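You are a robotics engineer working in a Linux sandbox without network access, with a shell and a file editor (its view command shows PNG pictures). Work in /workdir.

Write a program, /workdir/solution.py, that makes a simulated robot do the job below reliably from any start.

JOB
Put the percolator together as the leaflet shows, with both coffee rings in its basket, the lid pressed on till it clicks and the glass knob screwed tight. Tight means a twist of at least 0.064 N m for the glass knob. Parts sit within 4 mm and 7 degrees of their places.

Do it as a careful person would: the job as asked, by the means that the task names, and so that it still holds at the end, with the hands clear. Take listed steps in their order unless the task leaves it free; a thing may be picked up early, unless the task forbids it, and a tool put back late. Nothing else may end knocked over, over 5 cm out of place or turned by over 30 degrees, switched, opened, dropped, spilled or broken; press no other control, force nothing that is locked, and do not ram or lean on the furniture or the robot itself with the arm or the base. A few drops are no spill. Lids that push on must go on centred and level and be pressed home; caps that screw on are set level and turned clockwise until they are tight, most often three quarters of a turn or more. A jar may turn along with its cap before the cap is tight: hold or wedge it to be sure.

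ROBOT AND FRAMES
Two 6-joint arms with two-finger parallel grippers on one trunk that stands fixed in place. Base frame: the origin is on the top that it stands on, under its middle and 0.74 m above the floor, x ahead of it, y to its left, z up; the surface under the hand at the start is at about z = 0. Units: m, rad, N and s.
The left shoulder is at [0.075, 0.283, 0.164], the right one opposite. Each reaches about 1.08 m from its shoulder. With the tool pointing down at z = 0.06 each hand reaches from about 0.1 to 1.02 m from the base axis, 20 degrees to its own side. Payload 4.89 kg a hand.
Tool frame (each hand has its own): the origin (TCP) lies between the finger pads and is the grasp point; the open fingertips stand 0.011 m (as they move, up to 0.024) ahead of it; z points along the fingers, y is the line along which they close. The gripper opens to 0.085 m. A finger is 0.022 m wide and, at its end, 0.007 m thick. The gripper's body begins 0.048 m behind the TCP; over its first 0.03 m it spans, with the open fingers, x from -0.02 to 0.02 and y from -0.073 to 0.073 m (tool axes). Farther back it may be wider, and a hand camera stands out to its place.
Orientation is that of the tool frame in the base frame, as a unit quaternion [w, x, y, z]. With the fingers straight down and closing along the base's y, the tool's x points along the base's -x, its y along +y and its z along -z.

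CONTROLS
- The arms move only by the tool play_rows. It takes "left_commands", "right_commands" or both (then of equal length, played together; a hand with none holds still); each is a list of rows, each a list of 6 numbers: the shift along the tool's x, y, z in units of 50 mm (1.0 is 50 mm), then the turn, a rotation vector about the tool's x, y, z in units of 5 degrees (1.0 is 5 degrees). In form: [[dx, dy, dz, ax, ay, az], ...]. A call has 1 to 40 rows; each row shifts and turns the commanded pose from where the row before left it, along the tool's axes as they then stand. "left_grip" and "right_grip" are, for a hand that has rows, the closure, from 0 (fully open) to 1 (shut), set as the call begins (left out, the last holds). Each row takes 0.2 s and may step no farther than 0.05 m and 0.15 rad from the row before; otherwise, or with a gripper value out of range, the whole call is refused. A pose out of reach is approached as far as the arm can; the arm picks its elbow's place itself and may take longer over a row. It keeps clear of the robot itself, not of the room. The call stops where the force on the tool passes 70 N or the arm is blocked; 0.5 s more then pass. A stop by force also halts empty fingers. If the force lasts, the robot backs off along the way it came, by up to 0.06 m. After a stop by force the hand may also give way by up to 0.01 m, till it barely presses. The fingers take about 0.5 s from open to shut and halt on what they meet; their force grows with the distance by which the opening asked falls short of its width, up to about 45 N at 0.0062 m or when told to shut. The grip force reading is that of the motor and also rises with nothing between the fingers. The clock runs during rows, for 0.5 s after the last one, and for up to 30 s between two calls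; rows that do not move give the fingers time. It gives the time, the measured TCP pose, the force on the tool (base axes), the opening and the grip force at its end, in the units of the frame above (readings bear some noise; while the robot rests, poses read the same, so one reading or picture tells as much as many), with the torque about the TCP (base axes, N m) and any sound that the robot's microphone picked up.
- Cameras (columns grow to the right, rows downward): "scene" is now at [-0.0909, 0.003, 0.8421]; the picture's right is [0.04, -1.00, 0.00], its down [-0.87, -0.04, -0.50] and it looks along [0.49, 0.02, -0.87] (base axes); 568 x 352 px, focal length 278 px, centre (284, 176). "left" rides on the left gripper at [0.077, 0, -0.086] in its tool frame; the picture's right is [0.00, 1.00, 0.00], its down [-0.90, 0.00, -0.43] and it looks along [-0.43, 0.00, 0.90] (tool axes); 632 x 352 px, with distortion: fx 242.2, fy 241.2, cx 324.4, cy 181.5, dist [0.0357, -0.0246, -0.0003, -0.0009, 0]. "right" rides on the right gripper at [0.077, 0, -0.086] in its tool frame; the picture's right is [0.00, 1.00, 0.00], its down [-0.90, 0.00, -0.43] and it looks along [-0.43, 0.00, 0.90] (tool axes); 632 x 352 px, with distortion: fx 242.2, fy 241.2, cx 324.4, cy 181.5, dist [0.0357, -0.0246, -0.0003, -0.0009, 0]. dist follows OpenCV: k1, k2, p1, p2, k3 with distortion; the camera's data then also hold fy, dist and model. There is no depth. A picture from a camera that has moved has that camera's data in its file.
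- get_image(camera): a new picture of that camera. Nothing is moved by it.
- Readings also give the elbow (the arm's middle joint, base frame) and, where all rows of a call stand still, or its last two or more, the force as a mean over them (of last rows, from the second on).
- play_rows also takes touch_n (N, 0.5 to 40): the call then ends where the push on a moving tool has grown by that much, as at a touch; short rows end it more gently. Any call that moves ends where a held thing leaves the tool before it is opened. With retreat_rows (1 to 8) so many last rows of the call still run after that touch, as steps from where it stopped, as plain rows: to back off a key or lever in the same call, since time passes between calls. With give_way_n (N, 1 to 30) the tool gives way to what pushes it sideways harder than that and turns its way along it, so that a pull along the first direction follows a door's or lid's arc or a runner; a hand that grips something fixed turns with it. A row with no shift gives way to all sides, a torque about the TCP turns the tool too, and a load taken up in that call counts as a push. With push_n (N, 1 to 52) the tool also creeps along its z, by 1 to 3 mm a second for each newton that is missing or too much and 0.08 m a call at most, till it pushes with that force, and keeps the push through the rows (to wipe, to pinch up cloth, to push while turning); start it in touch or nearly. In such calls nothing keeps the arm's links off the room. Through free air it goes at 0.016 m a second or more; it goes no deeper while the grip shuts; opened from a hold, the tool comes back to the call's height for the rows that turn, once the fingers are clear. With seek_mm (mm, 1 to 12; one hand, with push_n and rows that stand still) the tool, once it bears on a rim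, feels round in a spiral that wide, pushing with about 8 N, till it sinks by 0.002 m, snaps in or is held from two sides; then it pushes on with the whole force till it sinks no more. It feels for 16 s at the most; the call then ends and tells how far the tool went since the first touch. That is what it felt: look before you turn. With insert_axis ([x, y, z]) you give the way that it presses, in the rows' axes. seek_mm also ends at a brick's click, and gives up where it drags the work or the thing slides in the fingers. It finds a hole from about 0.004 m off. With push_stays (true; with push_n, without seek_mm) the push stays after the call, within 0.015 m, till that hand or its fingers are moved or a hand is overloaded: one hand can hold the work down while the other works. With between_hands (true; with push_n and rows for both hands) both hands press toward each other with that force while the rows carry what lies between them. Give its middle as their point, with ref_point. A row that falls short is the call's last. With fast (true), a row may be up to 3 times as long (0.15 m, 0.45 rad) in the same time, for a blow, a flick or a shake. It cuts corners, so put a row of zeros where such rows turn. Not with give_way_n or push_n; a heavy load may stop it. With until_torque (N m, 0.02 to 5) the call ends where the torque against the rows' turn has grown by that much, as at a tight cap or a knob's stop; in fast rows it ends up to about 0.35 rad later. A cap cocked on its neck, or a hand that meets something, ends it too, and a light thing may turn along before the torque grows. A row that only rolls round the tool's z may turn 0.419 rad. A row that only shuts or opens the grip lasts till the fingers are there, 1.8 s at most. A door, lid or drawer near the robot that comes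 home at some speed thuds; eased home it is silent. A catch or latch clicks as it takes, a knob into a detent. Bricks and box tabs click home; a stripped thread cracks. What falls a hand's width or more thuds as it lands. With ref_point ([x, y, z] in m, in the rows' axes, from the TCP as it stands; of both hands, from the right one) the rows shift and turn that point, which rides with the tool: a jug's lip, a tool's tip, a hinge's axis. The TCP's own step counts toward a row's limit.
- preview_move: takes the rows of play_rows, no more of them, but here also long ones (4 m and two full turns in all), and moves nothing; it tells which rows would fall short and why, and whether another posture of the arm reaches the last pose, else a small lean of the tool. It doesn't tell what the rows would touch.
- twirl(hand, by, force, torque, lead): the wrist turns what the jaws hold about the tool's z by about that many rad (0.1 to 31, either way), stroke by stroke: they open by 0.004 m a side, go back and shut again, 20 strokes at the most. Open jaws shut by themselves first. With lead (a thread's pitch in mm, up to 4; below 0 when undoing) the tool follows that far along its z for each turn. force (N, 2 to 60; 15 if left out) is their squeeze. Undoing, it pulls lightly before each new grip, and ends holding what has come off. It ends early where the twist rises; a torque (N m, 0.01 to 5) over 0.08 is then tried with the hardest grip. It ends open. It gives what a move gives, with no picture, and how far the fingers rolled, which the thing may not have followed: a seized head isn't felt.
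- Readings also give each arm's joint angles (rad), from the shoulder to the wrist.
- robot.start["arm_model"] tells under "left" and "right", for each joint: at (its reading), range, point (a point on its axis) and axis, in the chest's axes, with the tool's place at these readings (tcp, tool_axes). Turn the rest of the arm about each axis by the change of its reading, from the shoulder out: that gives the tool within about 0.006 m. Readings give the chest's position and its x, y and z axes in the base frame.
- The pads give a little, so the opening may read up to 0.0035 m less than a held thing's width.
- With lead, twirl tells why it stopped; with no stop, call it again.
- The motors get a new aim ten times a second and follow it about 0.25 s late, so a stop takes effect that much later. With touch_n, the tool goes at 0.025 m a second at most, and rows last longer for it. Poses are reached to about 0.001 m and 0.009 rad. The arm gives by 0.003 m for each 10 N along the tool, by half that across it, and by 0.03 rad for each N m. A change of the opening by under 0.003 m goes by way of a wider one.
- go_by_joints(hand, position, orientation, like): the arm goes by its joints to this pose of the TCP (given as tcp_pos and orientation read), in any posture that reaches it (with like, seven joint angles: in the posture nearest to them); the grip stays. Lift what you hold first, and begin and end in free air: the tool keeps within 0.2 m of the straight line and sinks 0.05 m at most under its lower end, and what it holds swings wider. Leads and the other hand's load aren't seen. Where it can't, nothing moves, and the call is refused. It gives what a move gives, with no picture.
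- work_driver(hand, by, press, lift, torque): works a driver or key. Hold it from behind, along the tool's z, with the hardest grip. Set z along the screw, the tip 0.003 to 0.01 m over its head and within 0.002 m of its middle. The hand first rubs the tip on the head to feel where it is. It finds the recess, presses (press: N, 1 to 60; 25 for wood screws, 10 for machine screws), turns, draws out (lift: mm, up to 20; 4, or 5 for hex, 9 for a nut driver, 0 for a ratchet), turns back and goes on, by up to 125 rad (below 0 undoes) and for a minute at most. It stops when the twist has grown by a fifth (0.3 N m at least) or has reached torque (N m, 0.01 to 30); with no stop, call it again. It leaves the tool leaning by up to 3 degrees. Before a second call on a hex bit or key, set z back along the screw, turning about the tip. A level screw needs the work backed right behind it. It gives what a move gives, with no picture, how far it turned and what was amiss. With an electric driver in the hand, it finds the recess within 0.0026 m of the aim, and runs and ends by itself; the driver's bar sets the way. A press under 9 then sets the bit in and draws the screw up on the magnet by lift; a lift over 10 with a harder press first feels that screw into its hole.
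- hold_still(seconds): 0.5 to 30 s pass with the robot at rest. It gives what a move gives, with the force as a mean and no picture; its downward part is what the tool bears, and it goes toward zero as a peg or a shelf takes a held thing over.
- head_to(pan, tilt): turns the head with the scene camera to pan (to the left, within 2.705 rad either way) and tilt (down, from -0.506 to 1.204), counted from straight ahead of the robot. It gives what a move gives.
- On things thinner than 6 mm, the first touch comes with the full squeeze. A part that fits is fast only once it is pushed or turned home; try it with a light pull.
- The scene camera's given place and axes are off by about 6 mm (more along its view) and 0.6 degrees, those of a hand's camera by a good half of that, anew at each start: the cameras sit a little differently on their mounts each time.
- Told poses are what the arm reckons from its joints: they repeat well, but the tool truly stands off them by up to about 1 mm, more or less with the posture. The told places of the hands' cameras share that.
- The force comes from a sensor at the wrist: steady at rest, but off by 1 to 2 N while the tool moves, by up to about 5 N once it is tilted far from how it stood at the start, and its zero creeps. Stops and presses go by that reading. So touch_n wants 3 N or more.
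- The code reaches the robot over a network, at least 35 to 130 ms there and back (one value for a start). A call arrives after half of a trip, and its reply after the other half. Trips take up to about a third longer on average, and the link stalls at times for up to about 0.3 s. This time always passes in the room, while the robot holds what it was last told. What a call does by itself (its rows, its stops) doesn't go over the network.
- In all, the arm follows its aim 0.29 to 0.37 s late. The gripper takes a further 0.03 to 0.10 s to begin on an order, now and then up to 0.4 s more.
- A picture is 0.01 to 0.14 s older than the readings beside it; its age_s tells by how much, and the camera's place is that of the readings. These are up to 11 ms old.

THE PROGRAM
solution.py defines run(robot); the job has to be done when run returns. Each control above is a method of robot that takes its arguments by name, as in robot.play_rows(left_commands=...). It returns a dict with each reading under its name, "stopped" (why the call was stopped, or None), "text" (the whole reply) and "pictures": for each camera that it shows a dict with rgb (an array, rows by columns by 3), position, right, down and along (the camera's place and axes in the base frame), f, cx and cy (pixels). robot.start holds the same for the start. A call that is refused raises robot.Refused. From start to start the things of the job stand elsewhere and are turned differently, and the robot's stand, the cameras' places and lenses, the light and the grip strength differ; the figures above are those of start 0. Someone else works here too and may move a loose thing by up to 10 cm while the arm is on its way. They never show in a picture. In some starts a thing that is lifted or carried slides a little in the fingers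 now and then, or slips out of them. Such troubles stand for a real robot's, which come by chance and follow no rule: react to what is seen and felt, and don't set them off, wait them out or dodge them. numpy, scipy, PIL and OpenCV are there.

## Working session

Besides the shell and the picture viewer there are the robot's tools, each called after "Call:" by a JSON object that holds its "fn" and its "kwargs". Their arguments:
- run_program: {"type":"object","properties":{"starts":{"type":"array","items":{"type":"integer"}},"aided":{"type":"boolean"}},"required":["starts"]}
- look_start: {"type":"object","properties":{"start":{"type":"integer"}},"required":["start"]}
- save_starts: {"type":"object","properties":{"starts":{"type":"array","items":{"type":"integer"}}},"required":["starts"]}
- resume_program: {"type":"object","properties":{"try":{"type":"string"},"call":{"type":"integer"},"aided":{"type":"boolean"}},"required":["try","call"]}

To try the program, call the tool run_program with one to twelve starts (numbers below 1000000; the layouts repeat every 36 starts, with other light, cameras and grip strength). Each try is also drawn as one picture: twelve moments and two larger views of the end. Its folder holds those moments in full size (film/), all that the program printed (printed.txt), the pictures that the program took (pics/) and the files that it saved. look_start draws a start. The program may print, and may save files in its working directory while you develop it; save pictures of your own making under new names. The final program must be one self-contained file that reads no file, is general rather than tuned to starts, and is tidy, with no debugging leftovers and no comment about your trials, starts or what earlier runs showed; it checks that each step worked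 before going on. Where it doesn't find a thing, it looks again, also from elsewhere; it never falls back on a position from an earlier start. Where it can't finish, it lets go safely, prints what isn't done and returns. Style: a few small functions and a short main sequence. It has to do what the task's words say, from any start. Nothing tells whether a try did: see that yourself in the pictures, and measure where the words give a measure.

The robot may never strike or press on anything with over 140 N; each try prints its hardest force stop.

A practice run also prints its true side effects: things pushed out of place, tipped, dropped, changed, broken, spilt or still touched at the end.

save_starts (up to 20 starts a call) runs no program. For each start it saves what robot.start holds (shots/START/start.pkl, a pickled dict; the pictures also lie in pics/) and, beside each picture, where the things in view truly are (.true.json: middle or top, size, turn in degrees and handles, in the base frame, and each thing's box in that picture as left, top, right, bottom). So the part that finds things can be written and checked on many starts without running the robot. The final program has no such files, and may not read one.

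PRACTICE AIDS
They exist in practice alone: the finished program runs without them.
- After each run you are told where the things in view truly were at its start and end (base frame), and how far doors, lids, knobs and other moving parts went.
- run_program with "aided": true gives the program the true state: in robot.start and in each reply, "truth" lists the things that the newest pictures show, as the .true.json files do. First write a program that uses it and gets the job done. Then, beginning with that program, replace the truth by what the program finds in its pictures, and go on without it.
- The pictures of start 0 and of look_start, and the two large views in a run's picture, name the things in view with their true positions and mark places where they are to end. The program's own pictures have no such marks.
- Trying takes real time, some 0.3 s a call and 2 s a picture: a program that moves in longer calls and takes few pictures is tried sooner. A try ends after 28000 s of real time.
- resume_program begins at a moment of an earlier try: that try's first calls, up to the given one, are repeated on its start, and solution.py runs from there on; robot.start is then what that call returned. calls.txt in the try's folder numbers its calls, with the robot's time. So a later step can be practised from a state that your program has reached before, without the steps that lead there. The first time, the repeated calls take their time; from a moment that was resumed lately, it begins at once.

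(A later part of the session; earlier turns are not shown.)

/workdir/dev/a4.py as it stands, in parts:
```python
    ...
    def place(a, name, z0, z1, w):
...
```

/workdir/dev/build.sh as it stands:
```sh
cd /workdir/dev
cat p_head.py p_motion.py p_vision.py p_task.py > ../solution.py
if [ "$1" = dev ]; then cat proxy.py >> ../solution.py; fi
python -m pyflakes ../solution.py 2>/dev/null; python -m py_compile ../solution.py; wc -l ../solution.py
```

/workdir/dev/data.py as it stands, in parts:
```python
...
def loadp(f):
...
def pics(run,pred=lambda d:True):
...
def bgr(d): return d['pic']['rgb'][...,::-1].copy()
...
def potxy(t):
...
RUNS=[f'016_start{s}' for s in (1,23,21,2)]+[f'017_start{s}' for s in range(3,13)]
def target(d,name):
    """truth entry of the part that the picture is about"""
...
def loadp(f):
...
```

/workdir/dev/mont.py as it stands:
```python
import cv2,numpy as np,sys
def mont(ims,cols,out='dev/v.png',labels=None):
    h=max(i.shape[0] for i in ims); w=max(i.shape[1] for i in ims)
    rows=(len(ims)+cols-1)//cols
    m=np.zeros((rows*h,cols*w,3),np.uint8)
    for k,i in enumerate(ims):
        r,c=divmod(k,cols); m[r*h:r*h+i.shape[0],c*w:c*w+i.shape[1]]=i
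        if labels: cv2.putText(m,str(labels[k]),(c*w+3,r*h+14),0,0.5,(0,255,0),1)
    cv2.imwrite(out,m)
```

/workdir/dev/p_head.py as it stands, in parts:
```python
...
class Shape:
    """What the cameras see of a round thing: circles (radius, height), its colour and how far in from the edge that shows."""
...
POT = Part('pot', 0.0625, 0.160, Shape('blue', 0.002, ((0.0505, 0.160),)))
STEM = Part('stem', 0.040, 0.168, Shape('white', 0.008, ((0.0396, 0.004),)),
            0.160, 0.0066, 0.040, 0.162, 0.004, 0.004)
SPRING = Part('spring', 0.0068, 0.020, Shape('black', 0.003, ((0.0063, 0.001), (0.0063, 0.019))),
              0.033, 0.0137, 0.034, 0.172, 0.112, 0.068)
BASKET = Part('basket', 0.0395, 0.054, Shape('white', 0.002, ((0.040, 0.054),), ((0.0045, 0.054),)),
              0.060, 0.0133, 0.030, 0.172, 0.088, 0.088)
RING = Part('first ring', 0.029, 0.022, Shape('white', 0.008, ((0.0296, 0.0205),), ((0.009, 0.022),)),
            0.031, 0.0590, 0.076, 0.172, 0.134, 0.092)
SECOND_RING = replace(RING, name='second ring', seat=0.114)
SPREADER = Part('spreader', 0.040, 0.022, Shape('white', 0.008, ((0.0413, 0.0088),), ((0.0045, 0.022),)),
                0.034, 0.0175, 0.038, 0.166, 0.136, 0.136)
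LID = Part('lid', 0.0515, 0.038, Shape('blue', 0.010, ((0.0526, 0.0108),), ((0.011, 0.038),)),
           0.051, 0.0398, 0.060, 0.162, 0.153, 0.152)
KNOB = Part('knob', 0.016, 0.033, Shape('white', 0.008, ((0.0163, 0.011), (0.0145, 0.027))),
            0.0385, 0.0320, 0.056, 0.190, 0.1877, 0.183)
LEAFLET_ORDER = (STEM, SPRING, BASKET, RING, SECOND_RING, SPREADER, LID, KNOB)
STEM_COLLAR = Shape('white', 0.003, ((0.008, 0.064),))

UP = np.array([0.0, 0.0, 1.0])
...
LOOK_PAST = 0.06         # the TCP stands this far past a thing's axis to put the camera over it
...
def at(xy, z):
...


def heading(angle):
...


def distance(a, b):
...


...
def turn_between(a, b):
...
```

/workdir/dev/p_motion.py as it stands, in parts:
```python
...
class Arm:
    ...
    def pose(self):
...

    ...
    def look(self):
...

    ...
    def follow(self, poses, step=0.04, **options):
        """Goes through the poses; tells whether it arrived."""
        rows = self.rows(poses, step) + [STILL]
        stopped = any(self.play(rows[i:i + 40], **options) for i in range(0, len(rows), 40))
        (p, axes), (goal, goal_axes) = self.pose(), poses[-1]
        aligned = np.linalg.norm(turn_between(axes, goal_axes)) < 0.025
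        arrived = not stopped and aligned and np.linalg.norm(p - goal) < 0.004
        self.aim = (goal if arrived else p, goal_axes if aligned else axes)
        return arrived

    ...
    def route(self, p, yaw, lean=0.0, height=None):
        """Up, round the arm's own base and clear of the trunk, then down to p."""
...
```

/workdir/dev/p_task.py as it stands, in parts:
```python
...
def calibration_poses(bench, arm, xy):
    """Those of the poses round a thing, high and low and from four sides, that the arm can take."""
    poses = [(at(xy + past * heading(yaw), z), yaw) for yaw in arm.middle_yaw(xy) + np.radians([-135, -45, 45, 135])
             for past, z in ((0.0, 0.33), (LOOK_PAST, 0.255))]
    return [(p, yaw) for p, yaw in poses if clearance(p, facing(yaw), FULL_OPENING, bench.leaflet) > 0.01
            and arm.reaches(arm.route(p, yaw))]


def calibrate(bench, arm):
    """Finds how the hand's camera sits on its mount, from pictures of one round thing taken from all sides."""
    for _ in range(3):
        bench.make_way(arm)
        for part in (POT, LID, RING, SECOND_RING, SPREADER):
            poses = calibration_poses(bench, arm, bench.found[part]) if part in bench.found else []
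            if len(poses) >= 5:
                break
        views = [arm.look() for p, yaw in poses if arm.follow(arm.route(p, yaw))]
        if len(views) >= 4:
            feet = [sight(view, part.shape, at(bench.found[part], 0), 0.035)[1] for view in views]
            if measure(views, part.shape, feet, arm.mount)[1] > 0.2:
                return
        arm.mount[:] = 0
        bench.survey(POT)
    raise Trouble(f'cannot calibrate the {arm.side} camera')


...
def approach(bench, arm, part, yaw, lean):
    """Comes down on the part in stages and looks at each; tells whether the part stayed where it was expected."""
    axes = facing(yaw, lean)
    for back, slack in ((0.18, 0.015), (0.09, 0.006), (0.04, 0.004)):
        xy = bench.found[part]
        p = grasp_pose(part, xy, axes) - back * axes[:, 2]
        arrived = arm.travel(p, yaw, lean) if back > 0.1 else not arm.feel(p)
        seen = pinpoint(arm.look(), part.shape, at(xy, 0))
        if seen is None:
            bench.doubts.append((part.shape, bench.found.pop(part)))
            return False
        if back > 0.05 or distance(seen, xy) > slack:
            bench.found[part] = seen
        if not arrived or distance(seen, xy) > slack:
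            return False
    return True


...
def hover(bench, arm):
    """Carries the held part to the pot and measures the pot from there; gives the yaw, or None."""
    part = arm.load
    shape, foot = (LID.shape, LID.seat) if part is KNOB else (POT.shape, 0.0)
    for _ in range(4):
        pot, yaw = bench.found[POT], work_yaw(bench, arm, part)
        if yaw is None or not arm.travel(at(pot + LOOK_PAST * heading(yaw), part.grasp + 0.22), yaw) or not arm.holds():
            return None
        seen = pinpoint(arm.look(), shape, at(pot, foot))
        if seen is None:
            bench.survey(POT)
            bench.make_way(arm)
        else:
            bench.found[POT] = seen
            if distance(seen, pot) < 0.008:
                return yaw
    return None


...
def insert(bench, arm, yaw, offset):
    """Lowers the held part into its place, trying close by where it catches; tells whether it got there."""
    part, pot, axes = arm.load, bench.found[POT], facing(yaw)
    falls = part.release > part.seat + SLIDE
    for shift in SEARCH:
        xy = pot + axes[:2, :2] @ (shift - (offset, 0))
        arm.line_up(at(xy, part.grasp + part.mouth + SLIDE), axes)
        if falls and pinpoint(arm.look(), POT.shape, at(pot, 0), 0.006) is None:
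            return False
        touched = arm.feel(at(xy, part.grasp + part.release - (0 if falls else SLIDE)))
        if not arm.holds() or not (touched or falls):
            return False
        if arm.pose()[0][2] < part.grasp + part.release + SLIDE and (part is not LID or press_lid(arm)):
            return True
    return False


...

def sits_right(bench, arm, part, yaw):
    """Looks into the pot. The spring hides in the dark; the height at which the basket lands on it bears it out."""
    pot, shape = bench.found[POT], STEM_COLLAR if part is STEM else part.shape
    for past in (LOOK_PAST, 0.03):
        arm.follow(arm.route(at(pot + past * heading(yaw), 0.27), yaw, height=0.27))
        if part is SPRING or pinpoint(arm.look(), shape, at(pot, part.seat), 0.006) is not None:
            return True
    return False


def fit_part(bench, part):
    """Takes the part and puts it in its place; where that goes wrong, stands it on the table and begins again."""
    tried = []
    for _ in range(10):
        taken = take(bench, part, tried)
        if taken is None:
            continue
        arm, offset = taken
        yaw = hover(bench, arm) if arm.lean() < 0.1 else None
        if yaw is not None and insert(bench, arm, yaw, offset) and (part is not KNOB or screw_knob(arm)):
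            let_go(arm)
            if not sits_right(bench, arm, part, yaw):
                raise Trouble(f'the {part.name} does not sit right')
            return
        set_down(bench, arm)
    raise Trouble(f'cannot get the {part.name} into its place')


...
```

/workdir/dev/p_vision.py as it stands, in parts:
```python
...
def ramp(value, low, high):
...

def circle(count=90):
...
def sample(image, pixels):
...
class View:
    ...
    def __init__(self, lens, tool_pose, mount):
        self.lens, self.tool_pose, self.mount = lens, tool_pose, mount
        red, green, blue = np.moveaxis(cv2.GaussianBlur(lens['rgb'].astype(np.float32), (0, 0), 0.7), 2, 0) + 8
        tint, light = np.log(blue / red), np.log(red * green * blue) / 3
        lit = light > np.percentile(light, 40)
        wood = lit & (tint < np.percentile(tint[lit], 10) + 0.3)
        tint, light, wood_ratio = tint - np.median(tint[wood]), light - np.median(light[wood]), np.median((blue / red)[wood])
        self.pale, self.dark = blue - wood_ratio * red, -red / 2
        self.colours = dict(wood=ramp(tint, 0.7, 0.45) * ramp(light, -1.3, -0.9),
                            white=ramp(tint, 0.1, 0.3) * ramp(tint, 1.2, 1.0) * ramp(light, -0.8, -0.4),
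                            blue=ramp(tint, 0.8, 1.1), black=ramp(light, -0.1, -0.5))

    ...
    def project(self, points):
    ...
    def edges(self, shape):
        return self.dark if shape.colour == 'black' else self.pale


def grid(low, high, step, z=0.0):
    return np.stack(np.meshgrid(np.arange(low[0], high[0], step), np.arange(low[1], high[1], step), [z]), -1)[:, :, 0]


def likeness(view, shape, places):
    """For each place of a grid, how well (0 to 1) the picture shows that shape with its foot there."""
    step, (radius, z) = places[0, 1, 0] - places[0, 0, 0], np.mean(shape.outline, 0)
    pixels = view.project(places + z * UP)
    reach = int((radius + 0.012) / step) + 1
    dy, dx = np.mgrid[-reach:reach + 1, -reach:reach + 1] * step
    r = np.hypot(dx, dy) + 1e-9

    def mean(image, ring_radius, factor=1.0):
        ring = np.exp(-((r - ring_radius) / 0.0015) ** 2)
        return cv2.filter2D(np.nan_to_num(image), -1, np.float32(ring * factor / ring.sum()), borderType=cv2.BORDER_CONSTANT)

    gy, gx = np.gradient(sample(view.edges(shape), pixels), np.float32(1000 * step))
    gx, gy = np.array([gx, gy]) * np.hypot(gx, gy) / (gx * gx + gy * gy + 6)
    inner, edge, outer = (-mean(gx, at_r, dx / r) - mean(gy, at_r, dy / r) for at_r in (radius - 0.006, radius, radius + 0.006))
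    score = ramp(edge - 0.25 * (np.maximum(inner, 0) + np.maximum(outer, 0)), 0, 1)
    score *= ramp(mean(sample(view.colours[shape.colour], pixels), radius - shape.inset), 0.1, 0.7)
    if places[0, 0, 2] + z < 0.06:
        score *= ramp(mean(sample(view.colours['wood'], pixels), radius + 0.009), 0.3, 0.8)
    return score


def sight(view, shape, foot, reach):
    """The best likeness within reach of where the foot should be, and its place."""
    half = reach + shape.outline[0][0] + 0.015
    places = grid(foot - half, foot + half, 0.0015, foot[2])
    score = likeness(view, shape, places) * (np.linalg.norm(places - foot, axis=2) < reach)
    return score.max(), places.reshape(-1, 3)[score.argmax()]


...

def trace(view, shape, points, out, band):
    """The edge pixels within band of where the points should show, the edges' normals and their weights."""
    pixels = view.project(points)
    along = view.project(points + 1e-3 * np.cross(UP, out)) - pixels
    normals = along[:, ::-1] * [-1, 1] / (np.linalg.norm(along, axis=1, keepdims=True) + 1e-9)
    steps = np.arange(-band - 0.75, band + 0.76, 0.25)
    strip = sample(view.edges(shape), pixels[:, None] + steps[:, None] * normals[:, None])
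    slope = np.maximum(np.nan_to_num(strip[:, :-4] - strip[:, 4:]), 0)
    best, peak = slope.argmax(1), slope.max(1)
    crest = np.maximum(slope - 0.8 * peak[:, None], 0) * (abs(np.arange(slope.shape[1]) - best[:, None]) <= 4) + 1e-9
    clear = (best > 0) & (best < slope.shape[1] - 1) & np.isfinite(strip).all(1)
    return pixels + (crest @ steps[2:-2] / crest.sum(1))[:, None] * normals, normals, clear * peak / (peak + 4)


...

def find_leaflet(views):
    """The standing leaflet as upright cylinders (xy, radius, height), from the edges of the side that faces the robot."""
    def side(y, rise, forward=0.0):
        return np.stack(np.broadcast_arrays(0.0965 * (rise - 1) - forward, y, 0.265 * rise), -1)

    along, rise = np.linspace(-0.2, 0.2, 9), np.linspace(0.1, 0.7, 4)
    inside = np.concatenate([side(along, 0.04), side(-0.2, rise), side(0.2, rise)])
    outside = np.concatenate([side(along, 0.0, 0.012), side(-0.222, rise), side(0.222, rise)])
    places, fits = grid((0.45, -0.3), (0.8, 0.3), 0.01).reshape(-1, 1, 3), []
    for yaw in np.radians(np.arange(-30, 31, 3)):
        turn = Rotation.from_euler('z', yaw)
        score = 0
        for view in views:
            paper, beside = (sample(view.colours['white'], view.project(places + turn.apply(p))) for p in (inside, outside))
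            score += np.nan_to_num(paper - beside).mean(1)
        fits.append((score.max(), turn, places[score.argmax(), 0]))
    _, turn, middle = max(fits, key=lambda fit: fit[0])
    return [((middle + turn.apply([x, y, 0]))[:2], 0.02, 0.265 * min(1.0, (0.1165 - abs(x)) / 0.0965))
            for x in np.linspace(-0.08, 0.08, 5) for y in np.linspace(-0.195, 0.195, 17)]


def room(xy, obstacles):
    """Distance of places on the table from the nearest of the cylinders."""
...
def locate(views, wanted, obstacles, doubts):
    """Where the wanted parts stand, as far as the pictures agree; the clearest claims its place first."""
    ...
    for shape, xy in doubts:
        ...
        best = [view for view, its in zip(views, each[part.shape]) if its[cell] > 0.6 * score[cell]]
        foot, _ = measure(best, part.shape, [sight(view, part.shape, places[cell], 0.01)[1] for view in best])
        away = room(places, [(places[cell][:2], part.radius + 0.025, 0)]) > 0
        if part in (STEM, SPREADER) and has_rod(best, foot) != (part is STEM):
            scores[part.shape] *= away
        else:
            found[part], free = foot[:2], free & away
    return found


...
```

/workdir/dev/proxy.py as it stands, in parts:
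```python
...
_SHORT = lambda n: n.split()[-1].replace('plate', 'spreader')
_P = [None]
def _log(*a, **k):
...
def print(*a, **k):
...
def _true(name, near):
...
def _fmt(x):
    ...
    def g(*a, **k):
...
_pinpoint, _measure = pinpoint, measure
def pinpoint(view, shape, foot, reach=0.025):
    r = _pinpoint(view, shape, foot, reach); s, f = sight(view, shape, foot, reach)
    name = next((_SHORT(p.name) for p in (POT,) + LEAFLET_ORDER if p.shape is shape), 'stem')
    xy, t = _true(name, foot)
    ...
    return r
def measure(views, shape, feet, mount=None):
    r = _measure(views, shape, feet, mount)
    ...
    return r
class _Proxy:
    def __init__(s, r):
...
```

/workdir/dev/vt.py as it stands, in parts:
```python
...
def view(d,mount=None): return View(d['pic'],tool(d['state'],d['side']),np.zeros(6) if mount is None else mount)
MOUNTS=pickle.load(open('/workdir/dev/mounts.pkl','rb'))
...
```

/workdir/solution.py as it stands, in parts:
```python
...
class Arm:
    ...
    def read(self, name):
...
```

```bash
cd /workdir; cut -c1-170 runs/021_start14/log.txt | grep -v "force on the tool changed" | head -120; grep -h "sits_right" runs/021_start1[357]/log.txt | cut -c1-150
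```

```text
#22 locate -> {spreader:[0.3973, -0.3221], lid:[0.3193, -0.1667], first ring:[0.4047, 0.0248], second ring:[0.2405, 0.4469], basket:[0.3358, 0.2687], stem:[0.1891, 0.2591
   calib views 8 q 0.47 foot [0.2082, 0.0289, 0.0] true [0.2094, 0.0294]
#47 calibrate right -> None mount [1.783, 2.0535, 3.8784, -3.084, 6.1086, -3.3844]
   calib views 8 q 0.55 foot [0.2085, 0.029, 0.0] true [0.2094, 0.0294]
#72 calibrate left -> None mount [5.019, 3.7457, -3.1539, 3.7166, -1.6877, 19.0741]
#72 locate -> {spreader:[0.3973, -0.322], first ring:[0.2398, 0.4392], second ring:[0.4092, 0.0176], lid:[0.3217, -0.1666], basket:[0.3379, 0.2619], stem:[0.1888, 0.2514]
#73 plan_grasp left stem -> (-0.37, 0)
   #77 see approach stem h 0.340 s 0.60 q 0.64 shift 1.9 err [-0.1, -1.8] z 0.0 tilt 0
   #79 see approach stem h 0.251 s 0.64 q 0.63 shift 1.3 err [-0.6, -0.7] z 0.0 tilt 0
   #81 see approach stem h 0.202 s 0.65 q 0.64 shift 0.4 err [-0.9, -0.4] z 0.0 tilt 0
#88 take stem -> (left, -0.0001178)
   #92 see hover pot h 0.381 s 0.65 q 0.69 shift 2.4 err [-0.0, -2.3] z 0.0 tilt 0
#92 hover left -> -0.8827
#97 insert left -> True tcp [0.2079, 0.0278, 0.1639] torque [-0.01, -0.07, 0.0]
   #101 see sits_right stem h 0.270 s 0.30 q 0.48 shift 7.3 err [5.4, -5.1] z 0.004 tilt 0
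#101 sits_right left stem -> True
#107 plan_grasp left spring -> (-1.284, 0.25)
   #111 see approach spring h 0.207 s 0.65 q 0.67 shift 3.3 err [-0.7, 0.4] z 0.0 tilt 0
   #113 see approach spring h 0.120 s 0.73 q 0.71 shift 0.3 err [-0.5, 0.7] z 0.0 tilt 0
   #115 see approach spring h 0.071 s 0.60 q 0.71 shift 0.7 err [-0.8, 1.3] z 0.0 tilt 0
#122 take spring -> (left, 0.005339)
#129 set_down left -> None
#130 plan_grasp left spring -> (-0.5725, 0)
   #134 see approach spring h 0.214 s 0.60 q 0.86 shift 0.5 err [-0.6, 0.1] z 0.0 tilt 0
   #136 see approach spring h 0.125 s 0.52 q 0.78 shift 1.0 err [-0.9, 1.0] z 0.0 tilt 0
   #138 see approach spring h 0.075 s 0.52 q 0.31 shift 5.6 err [-6.5, 1.3] z 0.0 tilt 0
#138 take spring -> None
#139 plan_grasp left spring -> (-2.173, 0)
   #143 see approach spring h 0.215 s 0.59 q 0.86 shift 6.7 err [-0.6, 0.1] z 0.0 tilt 0
   #145 see approach spring h 0.126 s 0.68 q 0.34 shift 8.1 err [-8.6, 1.0] z 0.0 tilt 0
#145 take spring -> None
#146 plan_grasp left spring -> (1.604, 0)
   #150 see approach spring h 0.216 s 0.66 q 0.79 shift 9.8 err [-0.8, -0.8] z 0.0 tilt 0
   #152 see approach spring h 0.127 s 0.58 q 0.77 shift 1.0 err [-0.6, 0.1] z 0.0 tilt 0
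#152 take spring -> None
#153 plan_grasp left spring -> (-0.5721, 0)
   #157 see approach spring h 0.213 s 0.56 q 0.87 shift 1.0 err [-0.6, 0.3] z 0.0 tilt 0
   #159 see approach spring h 0.124 s 0.50 q 0.76 shift 0.9 err [-0.7, 1.1] z 0.0 tilt 0
   #161 see approach spring h 0.074 s 0.54 q 0.29 shift 5.5 err [-6.2, 1.8] z 0.0 tilt 0
#161 take spring -> None
#162 plan_grasp left spring -> (-1.372, 0)
   #166 see approach spring h 0.214 s 0.63 q 0.85 shift 6.2 err [-0.6, -0.1] z 0.0 tilt 0
   #168 see approach spring h 0.125 s 0.57 q 0.76 shift 1.2 err [-0.7, 1.2] z 0.0 tilt 0
   #170 see approach spring h 0.075 s 0.59 q 0.74 shift 0.5 err [-0.5, 1.7] z 0.0 tilt 0
#177 take spring -> (left, 0.0005592)
   #181 see hover pot h 0.253 s 0.75 q 0.70 shift 0.9 err [0.2, -1.4] z 0.0 tilt 0
#181 hover left -> -0.8875
   #186 see insert pot h 0.218 s 0.62 q 0.65 shift 1.9 err [-0.5, 0.3] z 0.0 tilt 0
#187 insert left -> True tcp [0.2082, 0.028, 0.1446] torque [0.0, -0.04, -0.01]
#190 sits_right left spring -> True
#191 plan_grasp left basket -> (-0.08823, 0)
   #195 see approach basket h 0.240 s 0.81 q 0.83 shift 1.2 err [0.0, 0.1] z 0.0 tilt 0
   #197 see approach basket h 0.150 s 0.77 q 0.45 shift 1.2 err [0.7, 1.1] z 0.0 tilt 0
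   #199 see approach basket h 0.101 s 0.56 q 0.20 shift 1.0 err [1.4, 1.8] z 0.0 tilt 0
#206 take basket -> (left, 0.0003812)
   #210 see hover pot h 0.279 s 0.67 q 0.66 shift 0.2 err [0.2, -1.2] z 0.0 tilt 0
#210 hover left -> -0.8854
#215 insert left -> True tcp [0.2082, 0.0277, 0.1479] torque [-0.03, -0.15, 0.0]
   #219 see sits_right basket h 0.270 s 0.54 q 0.61 shift 1.5 err [-0.5, -0.5] z 0.088 tilt 0
#219 sits_right left basket -> True
#220 plan_grasp left first ring -> (0.1065, 0.25)
   #224 see approach ring h 0.205 s 0.79 q 0.68 shift 5.4 err [-0.4, 0.3] z 0.0 tilt 0
   #226 see approach ring h 0.119 s 0.74 q 0.59 shift 1.1 err [0.0, 1.3] z 0.0 tilt 0
   #228 see approach ring h 0.069 s 0.53 q 0.44 shift 0.4 err [0.0, 1.6] z 0.0 tilt 0
#235 take first ring -> (left, 0.004982)
#242 set_down left -> None
#243 plan_grasp left first ring -> (0.9248, 0)
   #247 see approach ring h 0.211 s 0.74 q 0.47 shift 0.9 err [0.1, 0.1] z 0.0 tilt 0
   #249 see approach ring h 0.122 s 0.62 q 0.53 shift 1.2 err [-0.3, 1.2] z 0.0 tilt 0
   #251 see approach ring h 0.073 s 0.59 q 0.51 shift 0.3 err [-0.1, 1.5] z 0.0 tilt 0
#258 take first ring -> (left, 0.0005977)
   #262 see hover pot h 0.249 s 0.80 q 0.74 shift 0.3 err [0.4, -1.2] z 0.0 tilt 0
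#262 hover left -> -0.8849
   #267 see insert pot h 0.216 s 0.33 q 0.50 shift 1.6 err [-0.0, 0.3] z 0.0 tilt 0
#268 insert left -> True tcp [0.2087, 0.0284, 0.1653] torque [-0.02, -0.01, 0.01]
   #272 see sits_right ring h 0.271 s 0.15 q 0.26 NONE err [4.3, -4.6] z 0.092 tilt 0
   #274 see sits_right ring h 0.270 s 0.27 q 0.29 shift 2.9 err [-1.1, -3.0] z 0.092 tilt 0
#274 sits_right left first ring -> True
#275 plan_grasp left second ring -> (-0.8039, 0)
   #279 see approach ring h 0.212 s 0.73 q 0.56 shift 1.3 err [-0.4, -0.5] z 0.0 tilt 0
   #281 see approach ring h 0.122 s 0.65 q 0.61 shift 1.0 err [-0.6, 0.5] z 0.0 tilt 0
   #283 see approach ring h 0.072 s 0.60 q 0.57 shift 0.8 err [-0.3, 1.3] z 0.0 tilt 0
#290 take second ring -> (left, 5.614e-05)
   #294 see hover pot h 0.251 s 0.79 q 0.72 shift 0.2 err [0.3, 0.2] z 0.0 tilt 0
#294 hover left -> -0.8847
   #299 see insert pot h 0.216 s 0.33 q 0.49 shift 1.3 err [-0.0, 1.4] z 0.0 tilt 0
#300 insert left -> True tcp [0.2087, 0.0287, 0.1652] torque [-0.06, -0.06, 0.0]
   #304 see sits_right ring h 0.270 s 0.48 q 0.53 shift 2.3 err [-0.8, -2.6] z 0.114 tilt 0
#304 sits_right left second ring -> True
#306 plan_grasp right spreader -> (-0.1055, 0)
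   #310 see approach spreader h 0.213 s 0.93 q 0.87 shift 1.6 err [-0.4, 0.1] z 0.0 tilt 0
   #312 see approach spreader h 0.124 s 0.84 q 0.65 shift 0.2 err [-0.2, 0.2] z 0.0 tilt 0
   #314 see approach spreader h 0.074 s 0.68 q 0.48 shift 0.6 err [-0.5, 0.7] z 0.0 tilt 0
#321 take spreader -> (right, -7.553e-06)
   #325 see hover pot h 0.254 s 0.62 q 0.57 shift 0.2 err [-0.1, 0.4] z 0.0 tilt 0
#325 hover right -> 0.9663
#330 insert right -> True tcp [0.2084, 0.0288, 0.1694] torque [-0.01, -0.02, 0.03]
   #334 see sits_right spreader h 0.270 s 0.26 q 0.51 shift 1.0 err [0.3, 0.7] z 0.136 tilt 0
#334 sits_right right spreader -> True
#335 plan_grasp right lid -> (0.3954, 0)
   #339 see approach lid h 0.231 s 0.87 q 0.74 shift 1.1 err [-0.1, 0.3] z 0.0 tilt 0
   #341 see approach lid h 0.142 s 0.91 q 0.76 shift 0.6 err [-0.7, 0.6] z 0.0 tilt 0
   #343 see approach lid h 0.092 s 0.88 q 0.72 shift 0.3 err [-1.0, 0.5] z 0.0 tilt 0
#350 take lid -> (right, -3.463e-05)
   #354 see hover pot h 0.271 s 0.59 q 0.53 shift 0.2 err [0.1, 0.6] z 0.0 tilt 0
#354 hover right -> 0.9665
   #360 t=581.9 fit_part[lid]>insert>press_lid [0.2089, 0.0289, 0.1967] w=0.0396 ['heard: snap'] 
#360 press_lid right -> True tcp [0.2089, 0.0289, 0.1967] torque [-0.09, 0.04, 0.1]
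#360 insert right -> True tcp [0.2089, 0.0289, 0.1967] torque [-0.09, 0.04, 0.1]
   #364 see sits_right lid h 0.271 s 0.86 q 0.61 shift 0.6 err [-0.3, 0.8] z 0.152 tilt 0
#364 sits_right right lid -> True
#365 plan_grasp right knob -> (0.6402, 0)
   #369 see approach knob h 0.219 s 0.81 q 0.67 shift 2.2 err [-0.1, -0.4] z 0.0 tilt 0
   #371 see approach knob h 0.130 s 0.73 q 0.69 shift 0.7 err [-0.6, 0.1] z 0.0 tilt 0
   #373 see approach knob h 0.080 s 0.73 q 0.64 shift 0.4 err [-0.9, -0.2] z 0.0 tilt 0
#380 take knob -> (right, -0.0003915)
   #384 see hover lid h 0.258 s 0.75 q 0.44 shift 0.1 err [-0.6, -1.0] z 0.152 tilt 0
#384 hover right -> 3.667
#389 insert right -> True tcp [0.2084, 0.0285, 0.2262] torque [-0.07, 0.04, 0.01]
   #402 t=665.1 fit_part[knob]>screw_knob [0.2086, 0.0294, 0.2216] w=0.0317  the torque grew by the amount asked; the comm
   #101 see sits_right stem h 0.270 s 0.25 q 0.25 shift 4.3 err [3.8, -2.2] z 0.004 tilt 0
#101 sits_right left stem -> True
#130 sits_right left spring -> True
   #218 see sits_right basket h 0.270 s 0.63 q 0.58 shift 0.9 err [-0.4, -0.6] z 0.088 tilt 0
#218 sits_right left basket -> True
   #248 see sits_right ring h 0.270 s 0.23 q 0.30 shift 4.5 err [-3.1, -2.9] z 0.092 tilt 0
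#248 sits_right left first ring -> True
   #278 see sits_right ring h 0.270 s 0.42 q 0.38 shift 5.5 err [5.3, -2.3] z 0.092 tilt 0
#278 sits_right left second ring -> True
   #332 see sits_right spreader h 0.270 s 0.12 q 0.52 NONE err [-0.7, 1.2] z 0.136 tilt 0
   #334 see sits_right spreader h 0.270 s 0.19 q 0.46 NONE err [-1.6, -0.0] z 0.136 tilt 0
#334 sits_right right spreader -> False
   #101 see sits_right stem h 0.269 s 0.19 q 0.13 NONE err [5.8, 4.7] z 0.004 tilt 0
   #103 see sits_right stem h 0.270 s 0.56 q 0.64 shift 2.2 err [0.2, -0.3] z 0.004 tilt 0
#103 sits_right left stem -> True
#132 sits_right left spring -> True
   #188 see sits_right basket h 0.270 s 0.51 q 0.62 shift 0.5 err [0.9, -0.2] z 0.088 tilt 0
#188 sits_right left basket -> True
   #218 see sits_right ring h 0.270 s 0.39 q 0.21 shift 6.1 err [-3.6, -3.4] z 0.092 tilt 0
#218 sits_right left first ring -> True
   #248 see sits_right ring h 0.270 s 0.51 q 0.49 shift 0.7 err [0.2, -0.8] z 0.092 tilt 0
#248 sits_right left second ring -> True
   #302 see sits_right spreader h 0.270 s 0.46 q 0.68 shift 0.6 err [-0.5, 0.2] z 0.136 tilt 0
#302 sits_right right spreader -> True
   #332 see sits_right lid h 0.270 s 0.92 q 0.68 shift 1.2 err [-0.6, -0.0] z 0.152 tilt 0
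#332 sits_right right lid -> True
   #374 see sits_right knob h 0.269 s 0.55 q 0.31 shift 0.4 err [-0.6, -0.4] z 0.183 tilt 0
#374 sits_right right knob -> True
   #101 see sits_right stem h 0.270 s 0.13 q 0.18 NONE err [2.7, 4.2] z 0.004 tilt 0
   #103 see sits_right stem h 0.270 s 0.20 q 0.41 NONE err [-1.9, 0.2] z 0.004 tilt 0
#103 sits_right left stem -> False
```

```bash
cd /workdir/dev && python tr.py 021_start14 150 153; cat > t15.py <<'E'
from vt import *
from mont import mont
ims=[]
def crop(d,P,half=110,size=140):
    v=view(d,d['mount']); x,y=v.project(P).astype(int)
    im=cv2.copyMakeBorder(bgr(d),150,150,150,150,0); return cv2.resize(im[y+150-half:y+150+half,x+150-half:x+150+half],(size,size),interpolation=cv2.INTER_AREA if 2*half>size else cv2.INTER_CUBIC)
for run in ('021_start13','021_start14','021_start15','021_start17'):
    for d in pics(run,lambda d:'sits_right' in d['tag']):
        p=[t for t in d['truth'] if 'pot' in t['name']][0]; ims.append(crop(d,at(potxy(p),.14),80))
for n in (136,138,145,161,170):
    d=loadp(f'/workdir/runs/021_start14/p{n:04d}.pkl'); t=target(d,'spring'); ims.append(crop(d,np.array(t['centre']),35))
mont(ims,9,'v.png')
E
python t15.py
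```

```text
151 rt[spring]>take>approach>feel>move l [0.3618, 0.1597, 0.1268] [-0.1, -0.5, 0.9] 0.0343 0.1   []
```

View /workdir/dev/v.png

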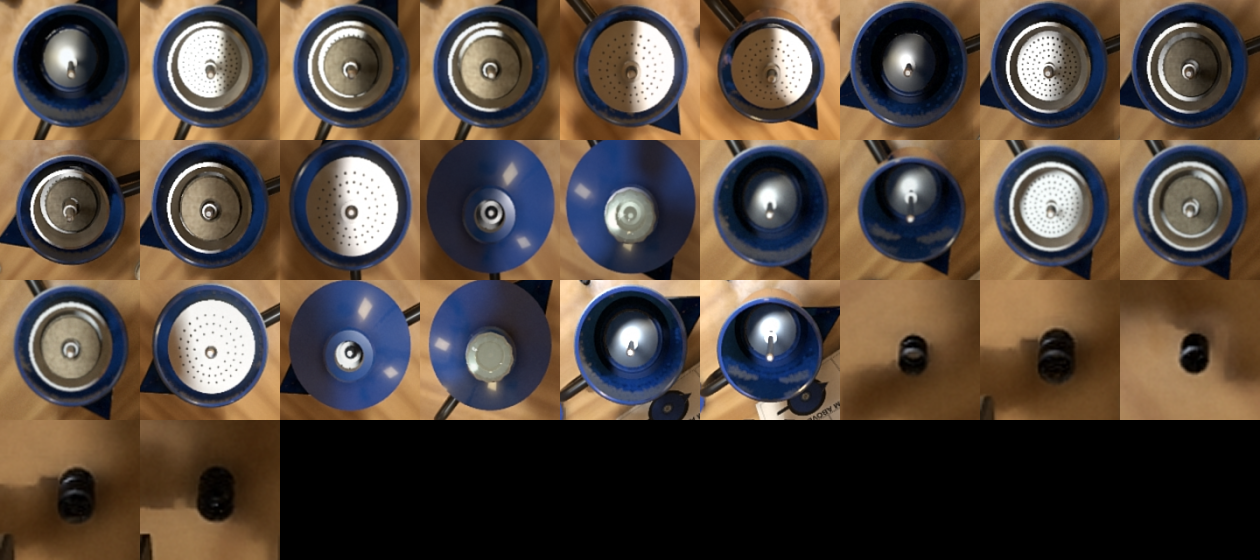

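```bash
cd /workdir/dev && cat > t16.py <<'E'
from vt import *
import collections
TIP=Shape('bright',.002,((.0033,.172),))
SH={'tip':(TIP,0),'foot':(replace(STEM.shape,colour='bright'),.004),'collar':(replace(STEM_COLLAR,colour='bright'),.004),'basket':(replace(BASKET.shape,colour='bright'),.088),'ring':(replace(RING.shape,colour='bright'),.092),'ring2':(replace(RING.shape,colour='bright'),.114),'spreader':(replace(SPREADER.shape,colour='bright'),.136),'knob':(replace(KNOB.shape,colour='bright'),.183)}
ST=dict(tip=1,foot=1,collar=1,basket=3,ring=4,ring2=5,spreader=6,knob=8)
ORD={'stem':1,'spring':2,'basket':3,'ring':4,'first ring':4,'ring2':5,'second ring':5,'spreader':6,'lid':7,'knob':8}
R=collections.defaultdict(list)
def go(d,state,mount,kind):
    v=view(d,mount); p=[t for t in d['truth'] if 'pot' in t['name']]
    if not p: return
    pot=pinpoint(v,*((LID.shape,at(potxy(p[0]),.152)) if state>=7 else (POT.shape,at(potxy(p[0]),0))),.006)
    if pot is None: pot=potxy(p[0])
    v.colours['bright']=np.ones_like(v.pale)
    for mode in ('lin','log'):
        v.pale=-2*v.dark if mode=='lin' else 100*np.log(-2*v.dark)
        for n,(sh,z) in SH.items():
            on=state==ST[n] or (state==2 and ST[n]==1); off=state==ST[n]-1
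            if on or off:
                s,f=sight(v,sh,at(pot,z),.004); R[n,kind,mode,on].append((s,measure([v],sh,[f])[1]))
for run in ('021_start13','021_start14','021_start15','021_start17'):
    for d in pics(run,lambda d:'sits_right' in d['tag']): go(d,ORD[d['tag'].split('[')[1].split(']')[0]],d['mount'],'nadir')
for run in RUNS:
    for d in pics(run,lambda d:d['tag'].split()[0] in('after','nadir')):
        k,n=d['tag'].split(); go(d,ORD[n]-(k=='nadir'),MOUNTS[run,d['side']],'nadir' if k=='nadir' else 'obl')
for n in SH:
    for kind in ('nadir','obl'):
        print(n,kind,end=': ')
        for mode in ('lin','log'):
            a=np.array(R[n,kind,mode,True]); b=np.array(R[n,kind,mode,False]).reshape(-1,2)
            print(mode,'on s',np.percentile(a[:,0],[0,15,50]),'off',b[:,0].max().round(2) if len(b) else '-',end=' | ')
        print()
E
python t16.py
```

```text
tip nadir: lin on s [0.09 0.17 0.33] off 0.33 | log on s [0.09 0.16 0.32] off 0.28 | 
tip obl: lin on s [0.84 0.87 0.89] off - | log on s [0.81 0.86 0.89] off - | 
foot nadir: lin on s [0. 0. 0.] off 0.0 | log on s [0. 0. 0.] off 0.0 | 
foot obl: lin on s [0.   0.01 0.02] off - | log on s [0.   0.01 0.03] off - | 
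collar nadir: lin on s [0.04 0.17 0.27] off 0.28 | log on s [0.06 0.16 0.24] off 0.27 | 
collar obl: lin on s [0.   0.23 0.52] off - | log on s [0.08 0.23 0.56] off - | 
basket nadir: lin on s [0.52 0.69 0.73] off 0.1 | log on s [0.52 0.69 0.73] off 0.13 | 
basket obl: lin on s [0.74 0.83 0.89] off 0.15 | log on s [0.77 0.85 0.91] off 0.17 | 
ring nadir: lin on s [0.09 0.23 0.38] off 0.69 | log on s [0.12 0.26 0.39] off 0.68 | 
ring obl: lin on s [0.   0.09 0.14] off 0.28 | log on s [0.   0.08 0.12] off 0.28 | 
ring2 nadir: lin on s [0.3  0.4  0.53] off 0.46 | log on s [0.31 0.41 0.53] off 0.46 | 
ring2 obl: lin on s [0.11 0.3  0.47] off 0.09 | log on s [0.11 0.31 0.48] off 0.05 | 
spreader nadir: lin on s [0.56 0.62 0.72] off 0.95 | log on s [0.56 0.63 0.71] off 0.97 | 
spreader obl: lin on s [0.87 0.91 0.92] off 0.82 | log on s [0.88 0.91 0.92] off 0.86 | 
knob nadir: lin on s [0.81 0.82 0.83] off 0.84 | log on s [0.81 0.81 0.81] off 0.85 | 
knob obl: lin on s [0.5  0.62 0.68] off 0.14 | log on s [0.5  0.59 0.66] off 0.18 | 
```

```bash
cd /workdir/dev && ls -l --time-style=+%H:%M ../runs/021_start14/{solution.py,p0002.pkl,trace.pkl} ../runs/021_start15/{p0002.pkl,trace.pkl} ../runs/021_start13/{p0002.pkl,trace.pkl} 2>&1| awk '{print $6,$7}'; grep -v "force on the tool changed" ../runs/021_start13/log.txt | sed -n '/#130/,/#207/p' | cut -c1-140 | head -32
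python - <<'E'
s=open('t16.py').read()
s=s.replace("SH={","SH={'tube':(Shape('bright',.002,((.0068,.142),)),0),'rim':(replace(BASKET.shape,colour='bright'),.088),'hub':(Shape('bright',.002,((.0088,.158),)),0),")
s=s.replace("ST=dict(","ST=dict(tube=4,rim=4,hub=6,").replace("or (state==2 and ST[n]==1)","or (state==2 and ST[n]==1) or (state==5 and n in('tube','rim'))").replace("for n in SH:\n    for kind in ('nadir','obl')","for n in ('tube','rim','hub'):\n    for kind in ('obl',)")
open('t16.py','w').write(s)
E
python t16.py
```

```text
such file
such file
such file
16:33 ../runs/021_start13/trace.pkl
16:20 ../runs/021_start14/solution.py
16:37 ../runs/021_start14/trace.pkl
16:36 ../runs/021_start15/trace.pkl
#130 sits_right left spring -> True
#131 plan_grasp left basket -> (-0.1752, 0.25)
   #135 see approach basket h 0.233 s 0.77 q 0.91 shift 0.6 err [-0.6, -0.2] z 0.0 tilt 0
   #137 see approach basket h 0.146 s 0.83 q 0.69 shift 0.3 err [-0.7, -0.5] z 0.0 tilt 0
   #139 see approach basket h 0.098 s 0.01 q 0.05 NONE err [28.5, -63.1] z 0.0 tilt 0
#139 take basket -> None
#161 locate -> {spreader:[0.2285, -0.4222], first ring:[0.4159, 0.0682], second ring:[0.3577, 0.2768], lid:[0.3567, -0.1582], knob:[0.4335, 
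#167 plan_grasp left basket -> (0.07659, 0.25)
   #171 see approach basket h 0.233 s 0.80 q 0.90 shift 0.7 err [-0.3, 0.0] z 0.0 tilt 0
   #173 see approach basket h 0.147 s 0.80 q 0.77 shift 0.0 err [-0.3, -0.0] z 0.0 tilt 0
   #175 see approach basket h 0.098 s 0.64 q 0.34 shift 0.6 err [0.0, -0.5] z 0.0 tilt 0
#182 take basket -> (left, 0.00488)
#189 set_down left -> None
#190 plan_grasp left basket -> (0.9248, 0)
   #194 see approach basket h 0.240 s 0.77 q 0.83 shift 0.6 err [-0.6, -0.3] z 0.0 tilt 0
   #196 see approach basket h 0.151 s 0.72 q 0.80 shift 0.5 err [-1.0, -0.5] z 0.0 tilt 0
   #198 see approach basket h 0.102 s 0.58 q 0.37 shift 0.4 err [-0.8, -0.2] z 0.0 tilt 0
#205 take basket -> (left, 0.0002349)
   #209 see hover pot h 0.279 s 0.65 q 0.65 shift 1.8 err [1.0, 0.1] z 0.0 tilt 0
#209 hover left -> -1.05
#214 insert left -> True tcp [0.1726, -0.0431, 0.1477] torque [-0.19, 0.07, 0.02]
   #218 see sits_right basket h 0.270 s 0.63 q 0.58 shift 0.9 err [-0.4, -0.6] z 0.088 tilt 0
#218 sits_right left basket -> True
#219 plan_grasp left first ring -> (-0.5106, 0)
   #223 see approach ring h 0.210 s 0.79 q 0.64 shift 0.8 err [-0.2, -0.5] z 0.0 tilt 0
   #225 see approach ring h 0.121 s 0.73 q 0.65 shift 0.5 err [-0.6, -0.1] z 0.0 tilt 0
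   #227 see approach ring h 0.071 s 0.66 q 0.50 shift 0.1 err [-0.5, -0.2] z 0.0 tilt 0
#234 take first ring -> (left, 0.000155)
   #238 see hover pot h 0.250 s 0.79 q 0.76 shift 0.3 err [0.7, 0.0] z 0.0 tilt 0
#238 hover left -> -1.049
   #243 see insert pot h 0.216 s 0.32 q 0.50 shift 0.5 err [0.2, 0.0] z 0.0 tilt 0
#244 insert left -> True tcp [0.1727, -0.0429, 0.165] torque [-0.05, 0.02, -0.02]
tube obl: lin on s [0.27 0.39 0.47] off 0.43 | log on s [0.29 0.4  0.48] off 0.43 | 
rim obl: lin on s [0.63 0.82 0.88] off 0.93 | log on s [0.65 0.86 0.9 ] off 0.96 | 
hub obl: lin on s [0.17 0.4  0.47] off 0.31 | log on s [0.17 0.39 0.45] off 0.3 | 
```

```bash
cd /workdir/dev && python - <<'E'
s=open('p_head.py').read()
s=s.replace("STEM_COLLAR = Shape('white', 0.003, ((0.008, 0.064),))\n","""
STEM_TIP = Shape('bright', 0.002, ((0.0033, 0.172),))
BASKET_RIM = Shape('bright', 0.002, ((0.040, 0.142),))
SHOWS_ON_TOP = {STEM: STEM_TIP, SPRING: STEM_TIP, BASKET: BASKET_RIM, RING: BASKET_RIM, SECOND_RING: BASKET_RIM,
                SPREADER: Shape('bright', 0.008, ((0.0413, 0.1448),)),
                LID: Shape('blue', 0.010, ((0.0526, 0.1628),), ((0.011, 0.190),)),
                KNOB: Shape('bright', 0.008, ((0.0163, 0.194), (0.0145, 0.210)))}
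""")
open('p_head.py','w').write(s)

s=open('p_vision.py').read()
s=s.replace("blue=ramp(tint, 0.8, 1.1), black=ramp(light, -0.1, -0.5))","blue=ramp(tint, 0.8, 1.1), black=ramp(light, -0.1, -0.5), bright=ramp(light, -2.0, -1.0))")
s=s.replace("return self.dark if shape.colour == 'black' else self.pale","\"\"\"A picture that falls off at the shape's outline.\"\"\"\n        return {'black': self.dark, 'bright': -2 * self.dark}.get(shape.colour, self.pale)")
s=s.replace("def grid(low, high, step, z=0.0):","def grid(low, high, step):").replace("np.arange(low[1], high[1], step), [z])","np.arange(low[1], high[1], step), [0.0])")
s=s.replace("shows that shape with its foot there","shows that shape standing there").replace("if places[0, 0, 2] + z < 0.06:","if z < 0.06:")
a=s.index("def sight("); b=s.index("def trace(")
s=s[:a]+'''def sight(view, shape, xy, reach):
    """The best likeness within reach of xy, and its place."""
    half = reach + shape.outline[0][0] + 0.015
    places = grid(xy - half, xy + half, 0.0015)
    score = likeness(view, shape, places) * (room(places, [(xy, reach, 0)]) < 0)
    return score.max(), places.reshape(-1, 3)[score.argmax(), :2]


def outline(view, shape, xy):
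    """Points of the shape's silhouette and holes, counted from its foot, and their directions off the material."""
    out, circles, eye = circle(), np.array(shape.outline), view.pose()[0]
    spread = (out[:, :2] @ (xy - eye[:2]) + circles[:, :1]) / (eye[2] - circles[:, 1:])
    r, z = np.concatenate([circles[spread.argmax(0)]] + [np.tile(hole, (len(out), 1)) for hole in shape.holes]).T
    return r[:, None] * np.tile(out, (1 + len(shape.holes), 1)) + z[:, None] * UP, np.concatenate([out] + [-out] * len(shape.holes))


'''+s[b:]
a=s.index("def measure("); b=s.index("def find_leaflet(")
s=s[:a]+'''def measure(views, shape, places, mount=None):
    """Fits the shape's outline to the pictures, from a rough place for each, and with it the mount if that is given.

    Returns the share of the outline that the worst picture bears out, and the place."""
    slack = np.array([0.001] + ([] if mount is None else [0.01] * 3 + [0.02] * 3))
    guess = np.concatenate([np.mean(places, 0), 0 * slack])
    for band in (3, 2, 2):
        outlines = [outline(view, shape, xy) for view, xy in zip(views, places)]
        traces = [trace(view, shape, at(xy, 0) + points, out, band) for view, xy, (points, out) in zip(views, places, outlines)]

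        def misses(guess):
            if mount is not None:
                mount[:] = guess[3:]
            return [((view.project(at(guess, 0) + points + guess[2] * out) - pixels) * normals).sum(1)
                    for view, (points, out), (pixels, normals, _) in zip(views, outlines, traces)]

        weights = np.array([weight for *_, weight in traces])
        guess = least_squares(lambda g: np.append(weights * misses(g), g[2:] / slack), guess,
                              loss='soft_l1', f_scale=0.3, x_scale=0.001).x
        places, borne_out = [guess[:2]] * len(views), weights * (np.abs(misses(guess)) < 1)
    return borne_out[:, :len(circle())].mean(1).min(), places[0]


def pinpoint(view, shape, xy, reach=0.025, least=0.2):
    """The exact place of the shape if the picture shows it within reach of xy, else None."""
    score, peak = sight(view, shape, xy, reach)
    return max((measure([view], shape, [start]) for start in (peak, xy)), key=lambda fit: fit[0])[1] if score > least else None


def has_rod(views, xy):
    """Whether a thin rod stands on that place."""
    contrasts = []
    for view in views:
        across = np.cross(UP, at(xy, 0) - view.pose()[0])
        points = at(xy, 0) + np.linspace(0.035, 0.15, 24)[:, None, None] * UP
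        strip = sample(view.dark, view.project(points + np.linspace(-0.009, 0.009, 19)[:, None] * across / np.linalg.norm(across)))
        sides = strip[:, :-12] + strip[:, 12:]
        contrasts.append(np.median(np.nan_to_num(abs(2 * strip[:, 6:-6] / sides - 1)), 0).max())
    return np.median(contrasts) > 0.06


'''+s[b:]
s=s[:s.rindex("\n\ndef pinpoint(")]
s=s.replace("""        foot, _ = measure(best, part.shape, [sight(view, part.shape, places[cell], 0.01)[1] for view in best])
        away = room(places, [(places[cell][:2], part.radius + 0.025, 0)]) > 0
        if part in (STEM, SPREADER) and has_rod(best, foot)""","""        _, xy = measure(best, part.shape, [sight(view, part.shape, places[cell][:2], 0.01)[1] for view in best])
        away = room(places, [(places[cell][:2], part.radius + 0.025, 0)]) > 0
        if part in (STEM, SPREADER) and has_rod(best, xy)""").replace("found[part], free = foot[:2], free & away","found[part], free = xy, free & away")
open('p_vision.py','w').write(s)

s=open('p_motion.py').read()
s=s.replace("""        aligned = np.linalg.norm(turn_between(axes, goal_axes)) < 0.025
        arrived = not stopped and aligned and np.linalg.norm(p - goal) < 0.004
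        self.aim = (goal if arrived else p, goal_axes if aligned else axes)
        return arrived""","""        aligned, off = np.linalg.norm(turn_between(axes, goal_axes)) < 0.025, np.linalg.norm(p - goal)
        self.aim = (p if stopped or off > 0.002 else goal, goal_axes if aligned else axes)
        return not stopped and aligned and off < 0.007""")
open('p_motion.py','w').write(s)

s=open('p_task.py').read()
s=s.replace("for past, z in ((0.0, 0.33), (LOOK_PAST, 0.255))]","for past, z in ((LOOK_PAST, 0.37), (0.0, 0.25), (LOOK_PAST, 0.255))]")
s=s.replace("len(poses) >= 5","len(poses) >= 7").replace("len(views) >= 4","len(views) >= 6")
s=s.replace("""            feet = [sight(view, part.shape, at(bench.found[part], 0), 0.035)[1] for view in views]
            if measure(views, part.shape, feet, arm.mount)[1] > 0.2:""","""            places = [sight(view, part.shape, bench.found[part], 0.035)[1] for view in views]
            if measure(views, part.shape, places, arm.mount)[0] > 0.15:""")
s=s.replace("pinpoint(arm.look(), part.shape, at(xy, 0))","pinpoint(arm.look(), part.shape, xy)")
s=s.replace("""    shape, foot = (LID.shape, LID.seat) if part is KNOB else (POT.shape, 0.0)
""","").replace("seen = pinpoint(arm.look(), shape, at(pot, foot))","seen = pinpoint(arm.look(), SHOWS_ON_TOP[LID] if part is KNOB else POT.shape, pot)")
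s=s.replace("pinpoint(arm.look(), POT.shape, at(pot, 0), 0.006) is None","pinpoint(arm.look(), POT.shape, pot, 0.006, 0.12) is None")
a=s.index("def sits_right"); b=s.index("def fit_part")
s=s[:a]+'''def sits_right(bench, arm, part, yaw):
    """Looks for what should now show at the top of the pot, on its axis. Spring and rings sink out of the way."""
    pot, low = bench.found[POT], max(0.235, arm.aim[0][2])
    for past, z in ((0.0, low), (0.02, low + 0.02), (LOOK_PAST, low + 0.03)):
        arm.follow(arm.route(at(pot + past * heading(yaw), z), yaw, height=z))
        if pinpoint(arm.look(), SHOWS_ON_TOP[part], pot, 0.005, 0.4) is not None:
            return True
    return False


'''+s[b:]
open('p_task.py','w').write(s)

s=open('proxy.py').read()
a=s.index("def pinpoint("); b=s.index("class _Proxy")
s=s[:a]+'''def pinpoint(view, shape, xy0, reach=0.025, least=0.2):
    r = _pinpoint(view, shape, xy0, reach, least); s, f = sight(view, shape, xy0, reach)
    name = next((_SHORT(p.name) for p in (POT,) + LEAFLET_ORDER if p.shape is shape), None) or next(_SHORT(p.name) for p in LEAFLET_ORDER if SHOWS_ON_TOP[p] is shape)
    xy, t = _true(name, xy0); f = f if r is None else r
    err = '' if xy is None else f"err {_fmt(np.round(view.tool_pose[1][:2, :2].T @ (f - xy) * 1000, 1))} z {t['foot_top_z'][0]} tilt {t['tilt']}"
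    _log(f"   #{_P[0].n} see {_sys._getframe(1).f_code.co_name} {name} h {view.tool_pose[0][2]:.3f} s {s:.2f} q {_measure([view], shape, [f])[0]:.2f} {'NONE' if r is None else 'shift %.1f' % (1000 * distance(r, xy0))} {err}")
    return r
def measure(views, shape, feet, mount=None):
    r = _measure(views, shape, feet, mount)
    if mount is not None: _log('   calib views', len(views), 'q %.2f' % r[0], 'foot', _fmt(r[1]), 'true', _fmt(_true('pot', r[1])[0]))
    return r
'''+s[b:]
open('proxy.py','w').write(s)
E
cat > t17.py <<'E'
from vt import *
for n in (136,138,145,161,170):
    d=loadp(f'/workdir/runs/021_start14/p{n:04d}.pkl'); t=np.array(target(d,'spring')['centre'][:2]); v=view(d,d['mount'])
    print([((pinpoint(v,SPRING.shape,t+e)-t)*1e3).round(1) for e in ([0,0],[.002,0],[-.002,.001])])
import collections; R=collections.defaultdict(list)
K={p.name:p for p in LEAFLET_ORDER}; K['ring']=RING; K['ring2']=SECOND_RING
for run in RUNS:
    for d in pics(run,lambda d:d['tag'].startswith('after')):
        p=[t for t in d['truth'] if 'pot' in t['name']][0]; part=K[d['tag'].split()[1]]
        R[part.name].append(sight(view(d,MOUNTS[run,d['side']]),SHOWS_ON_TOP[part],potxy(p),.005)[0])
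for k,v in R.items(): print(k,np.sort(v)[:4])
E
python t17.py; sh build.sh dev
```

```text
[array([1.3, 0.4]), array([1.3, 0.4]), array([1.3, 0.4])]
[array([1.8, 0.7]), array([1.8, 0.7]), array([1.8, 0.7])]
[array([ 0.5, -0.8]), array([ 0.5, -0.8]), array([ 0.5, -0.8])]
[array([2.1, 1. ]), array([2.1, 1. ]), array([2.1, 1. ])]
[array([ 1.7, -0.2]), array([ 1.7, -0.2]), array([ 1.7, -0.2])]
stem [0.15 0.86 0.87 0.88]
spring [0.86 0.87 0.87 0.88]
basket [0.53 0.72 0.77 0.8 ]
first ring [0.63 0.79 0.83 0.85]
second ring [0.81 0.81 0.84 0.86]
spreader [0.86 0.88 0.91 0.91]
lid [0.54 0.57 0.79 0.79]
knob [0.65 0.67 0.69 0.69]
826 ../solution.py
```

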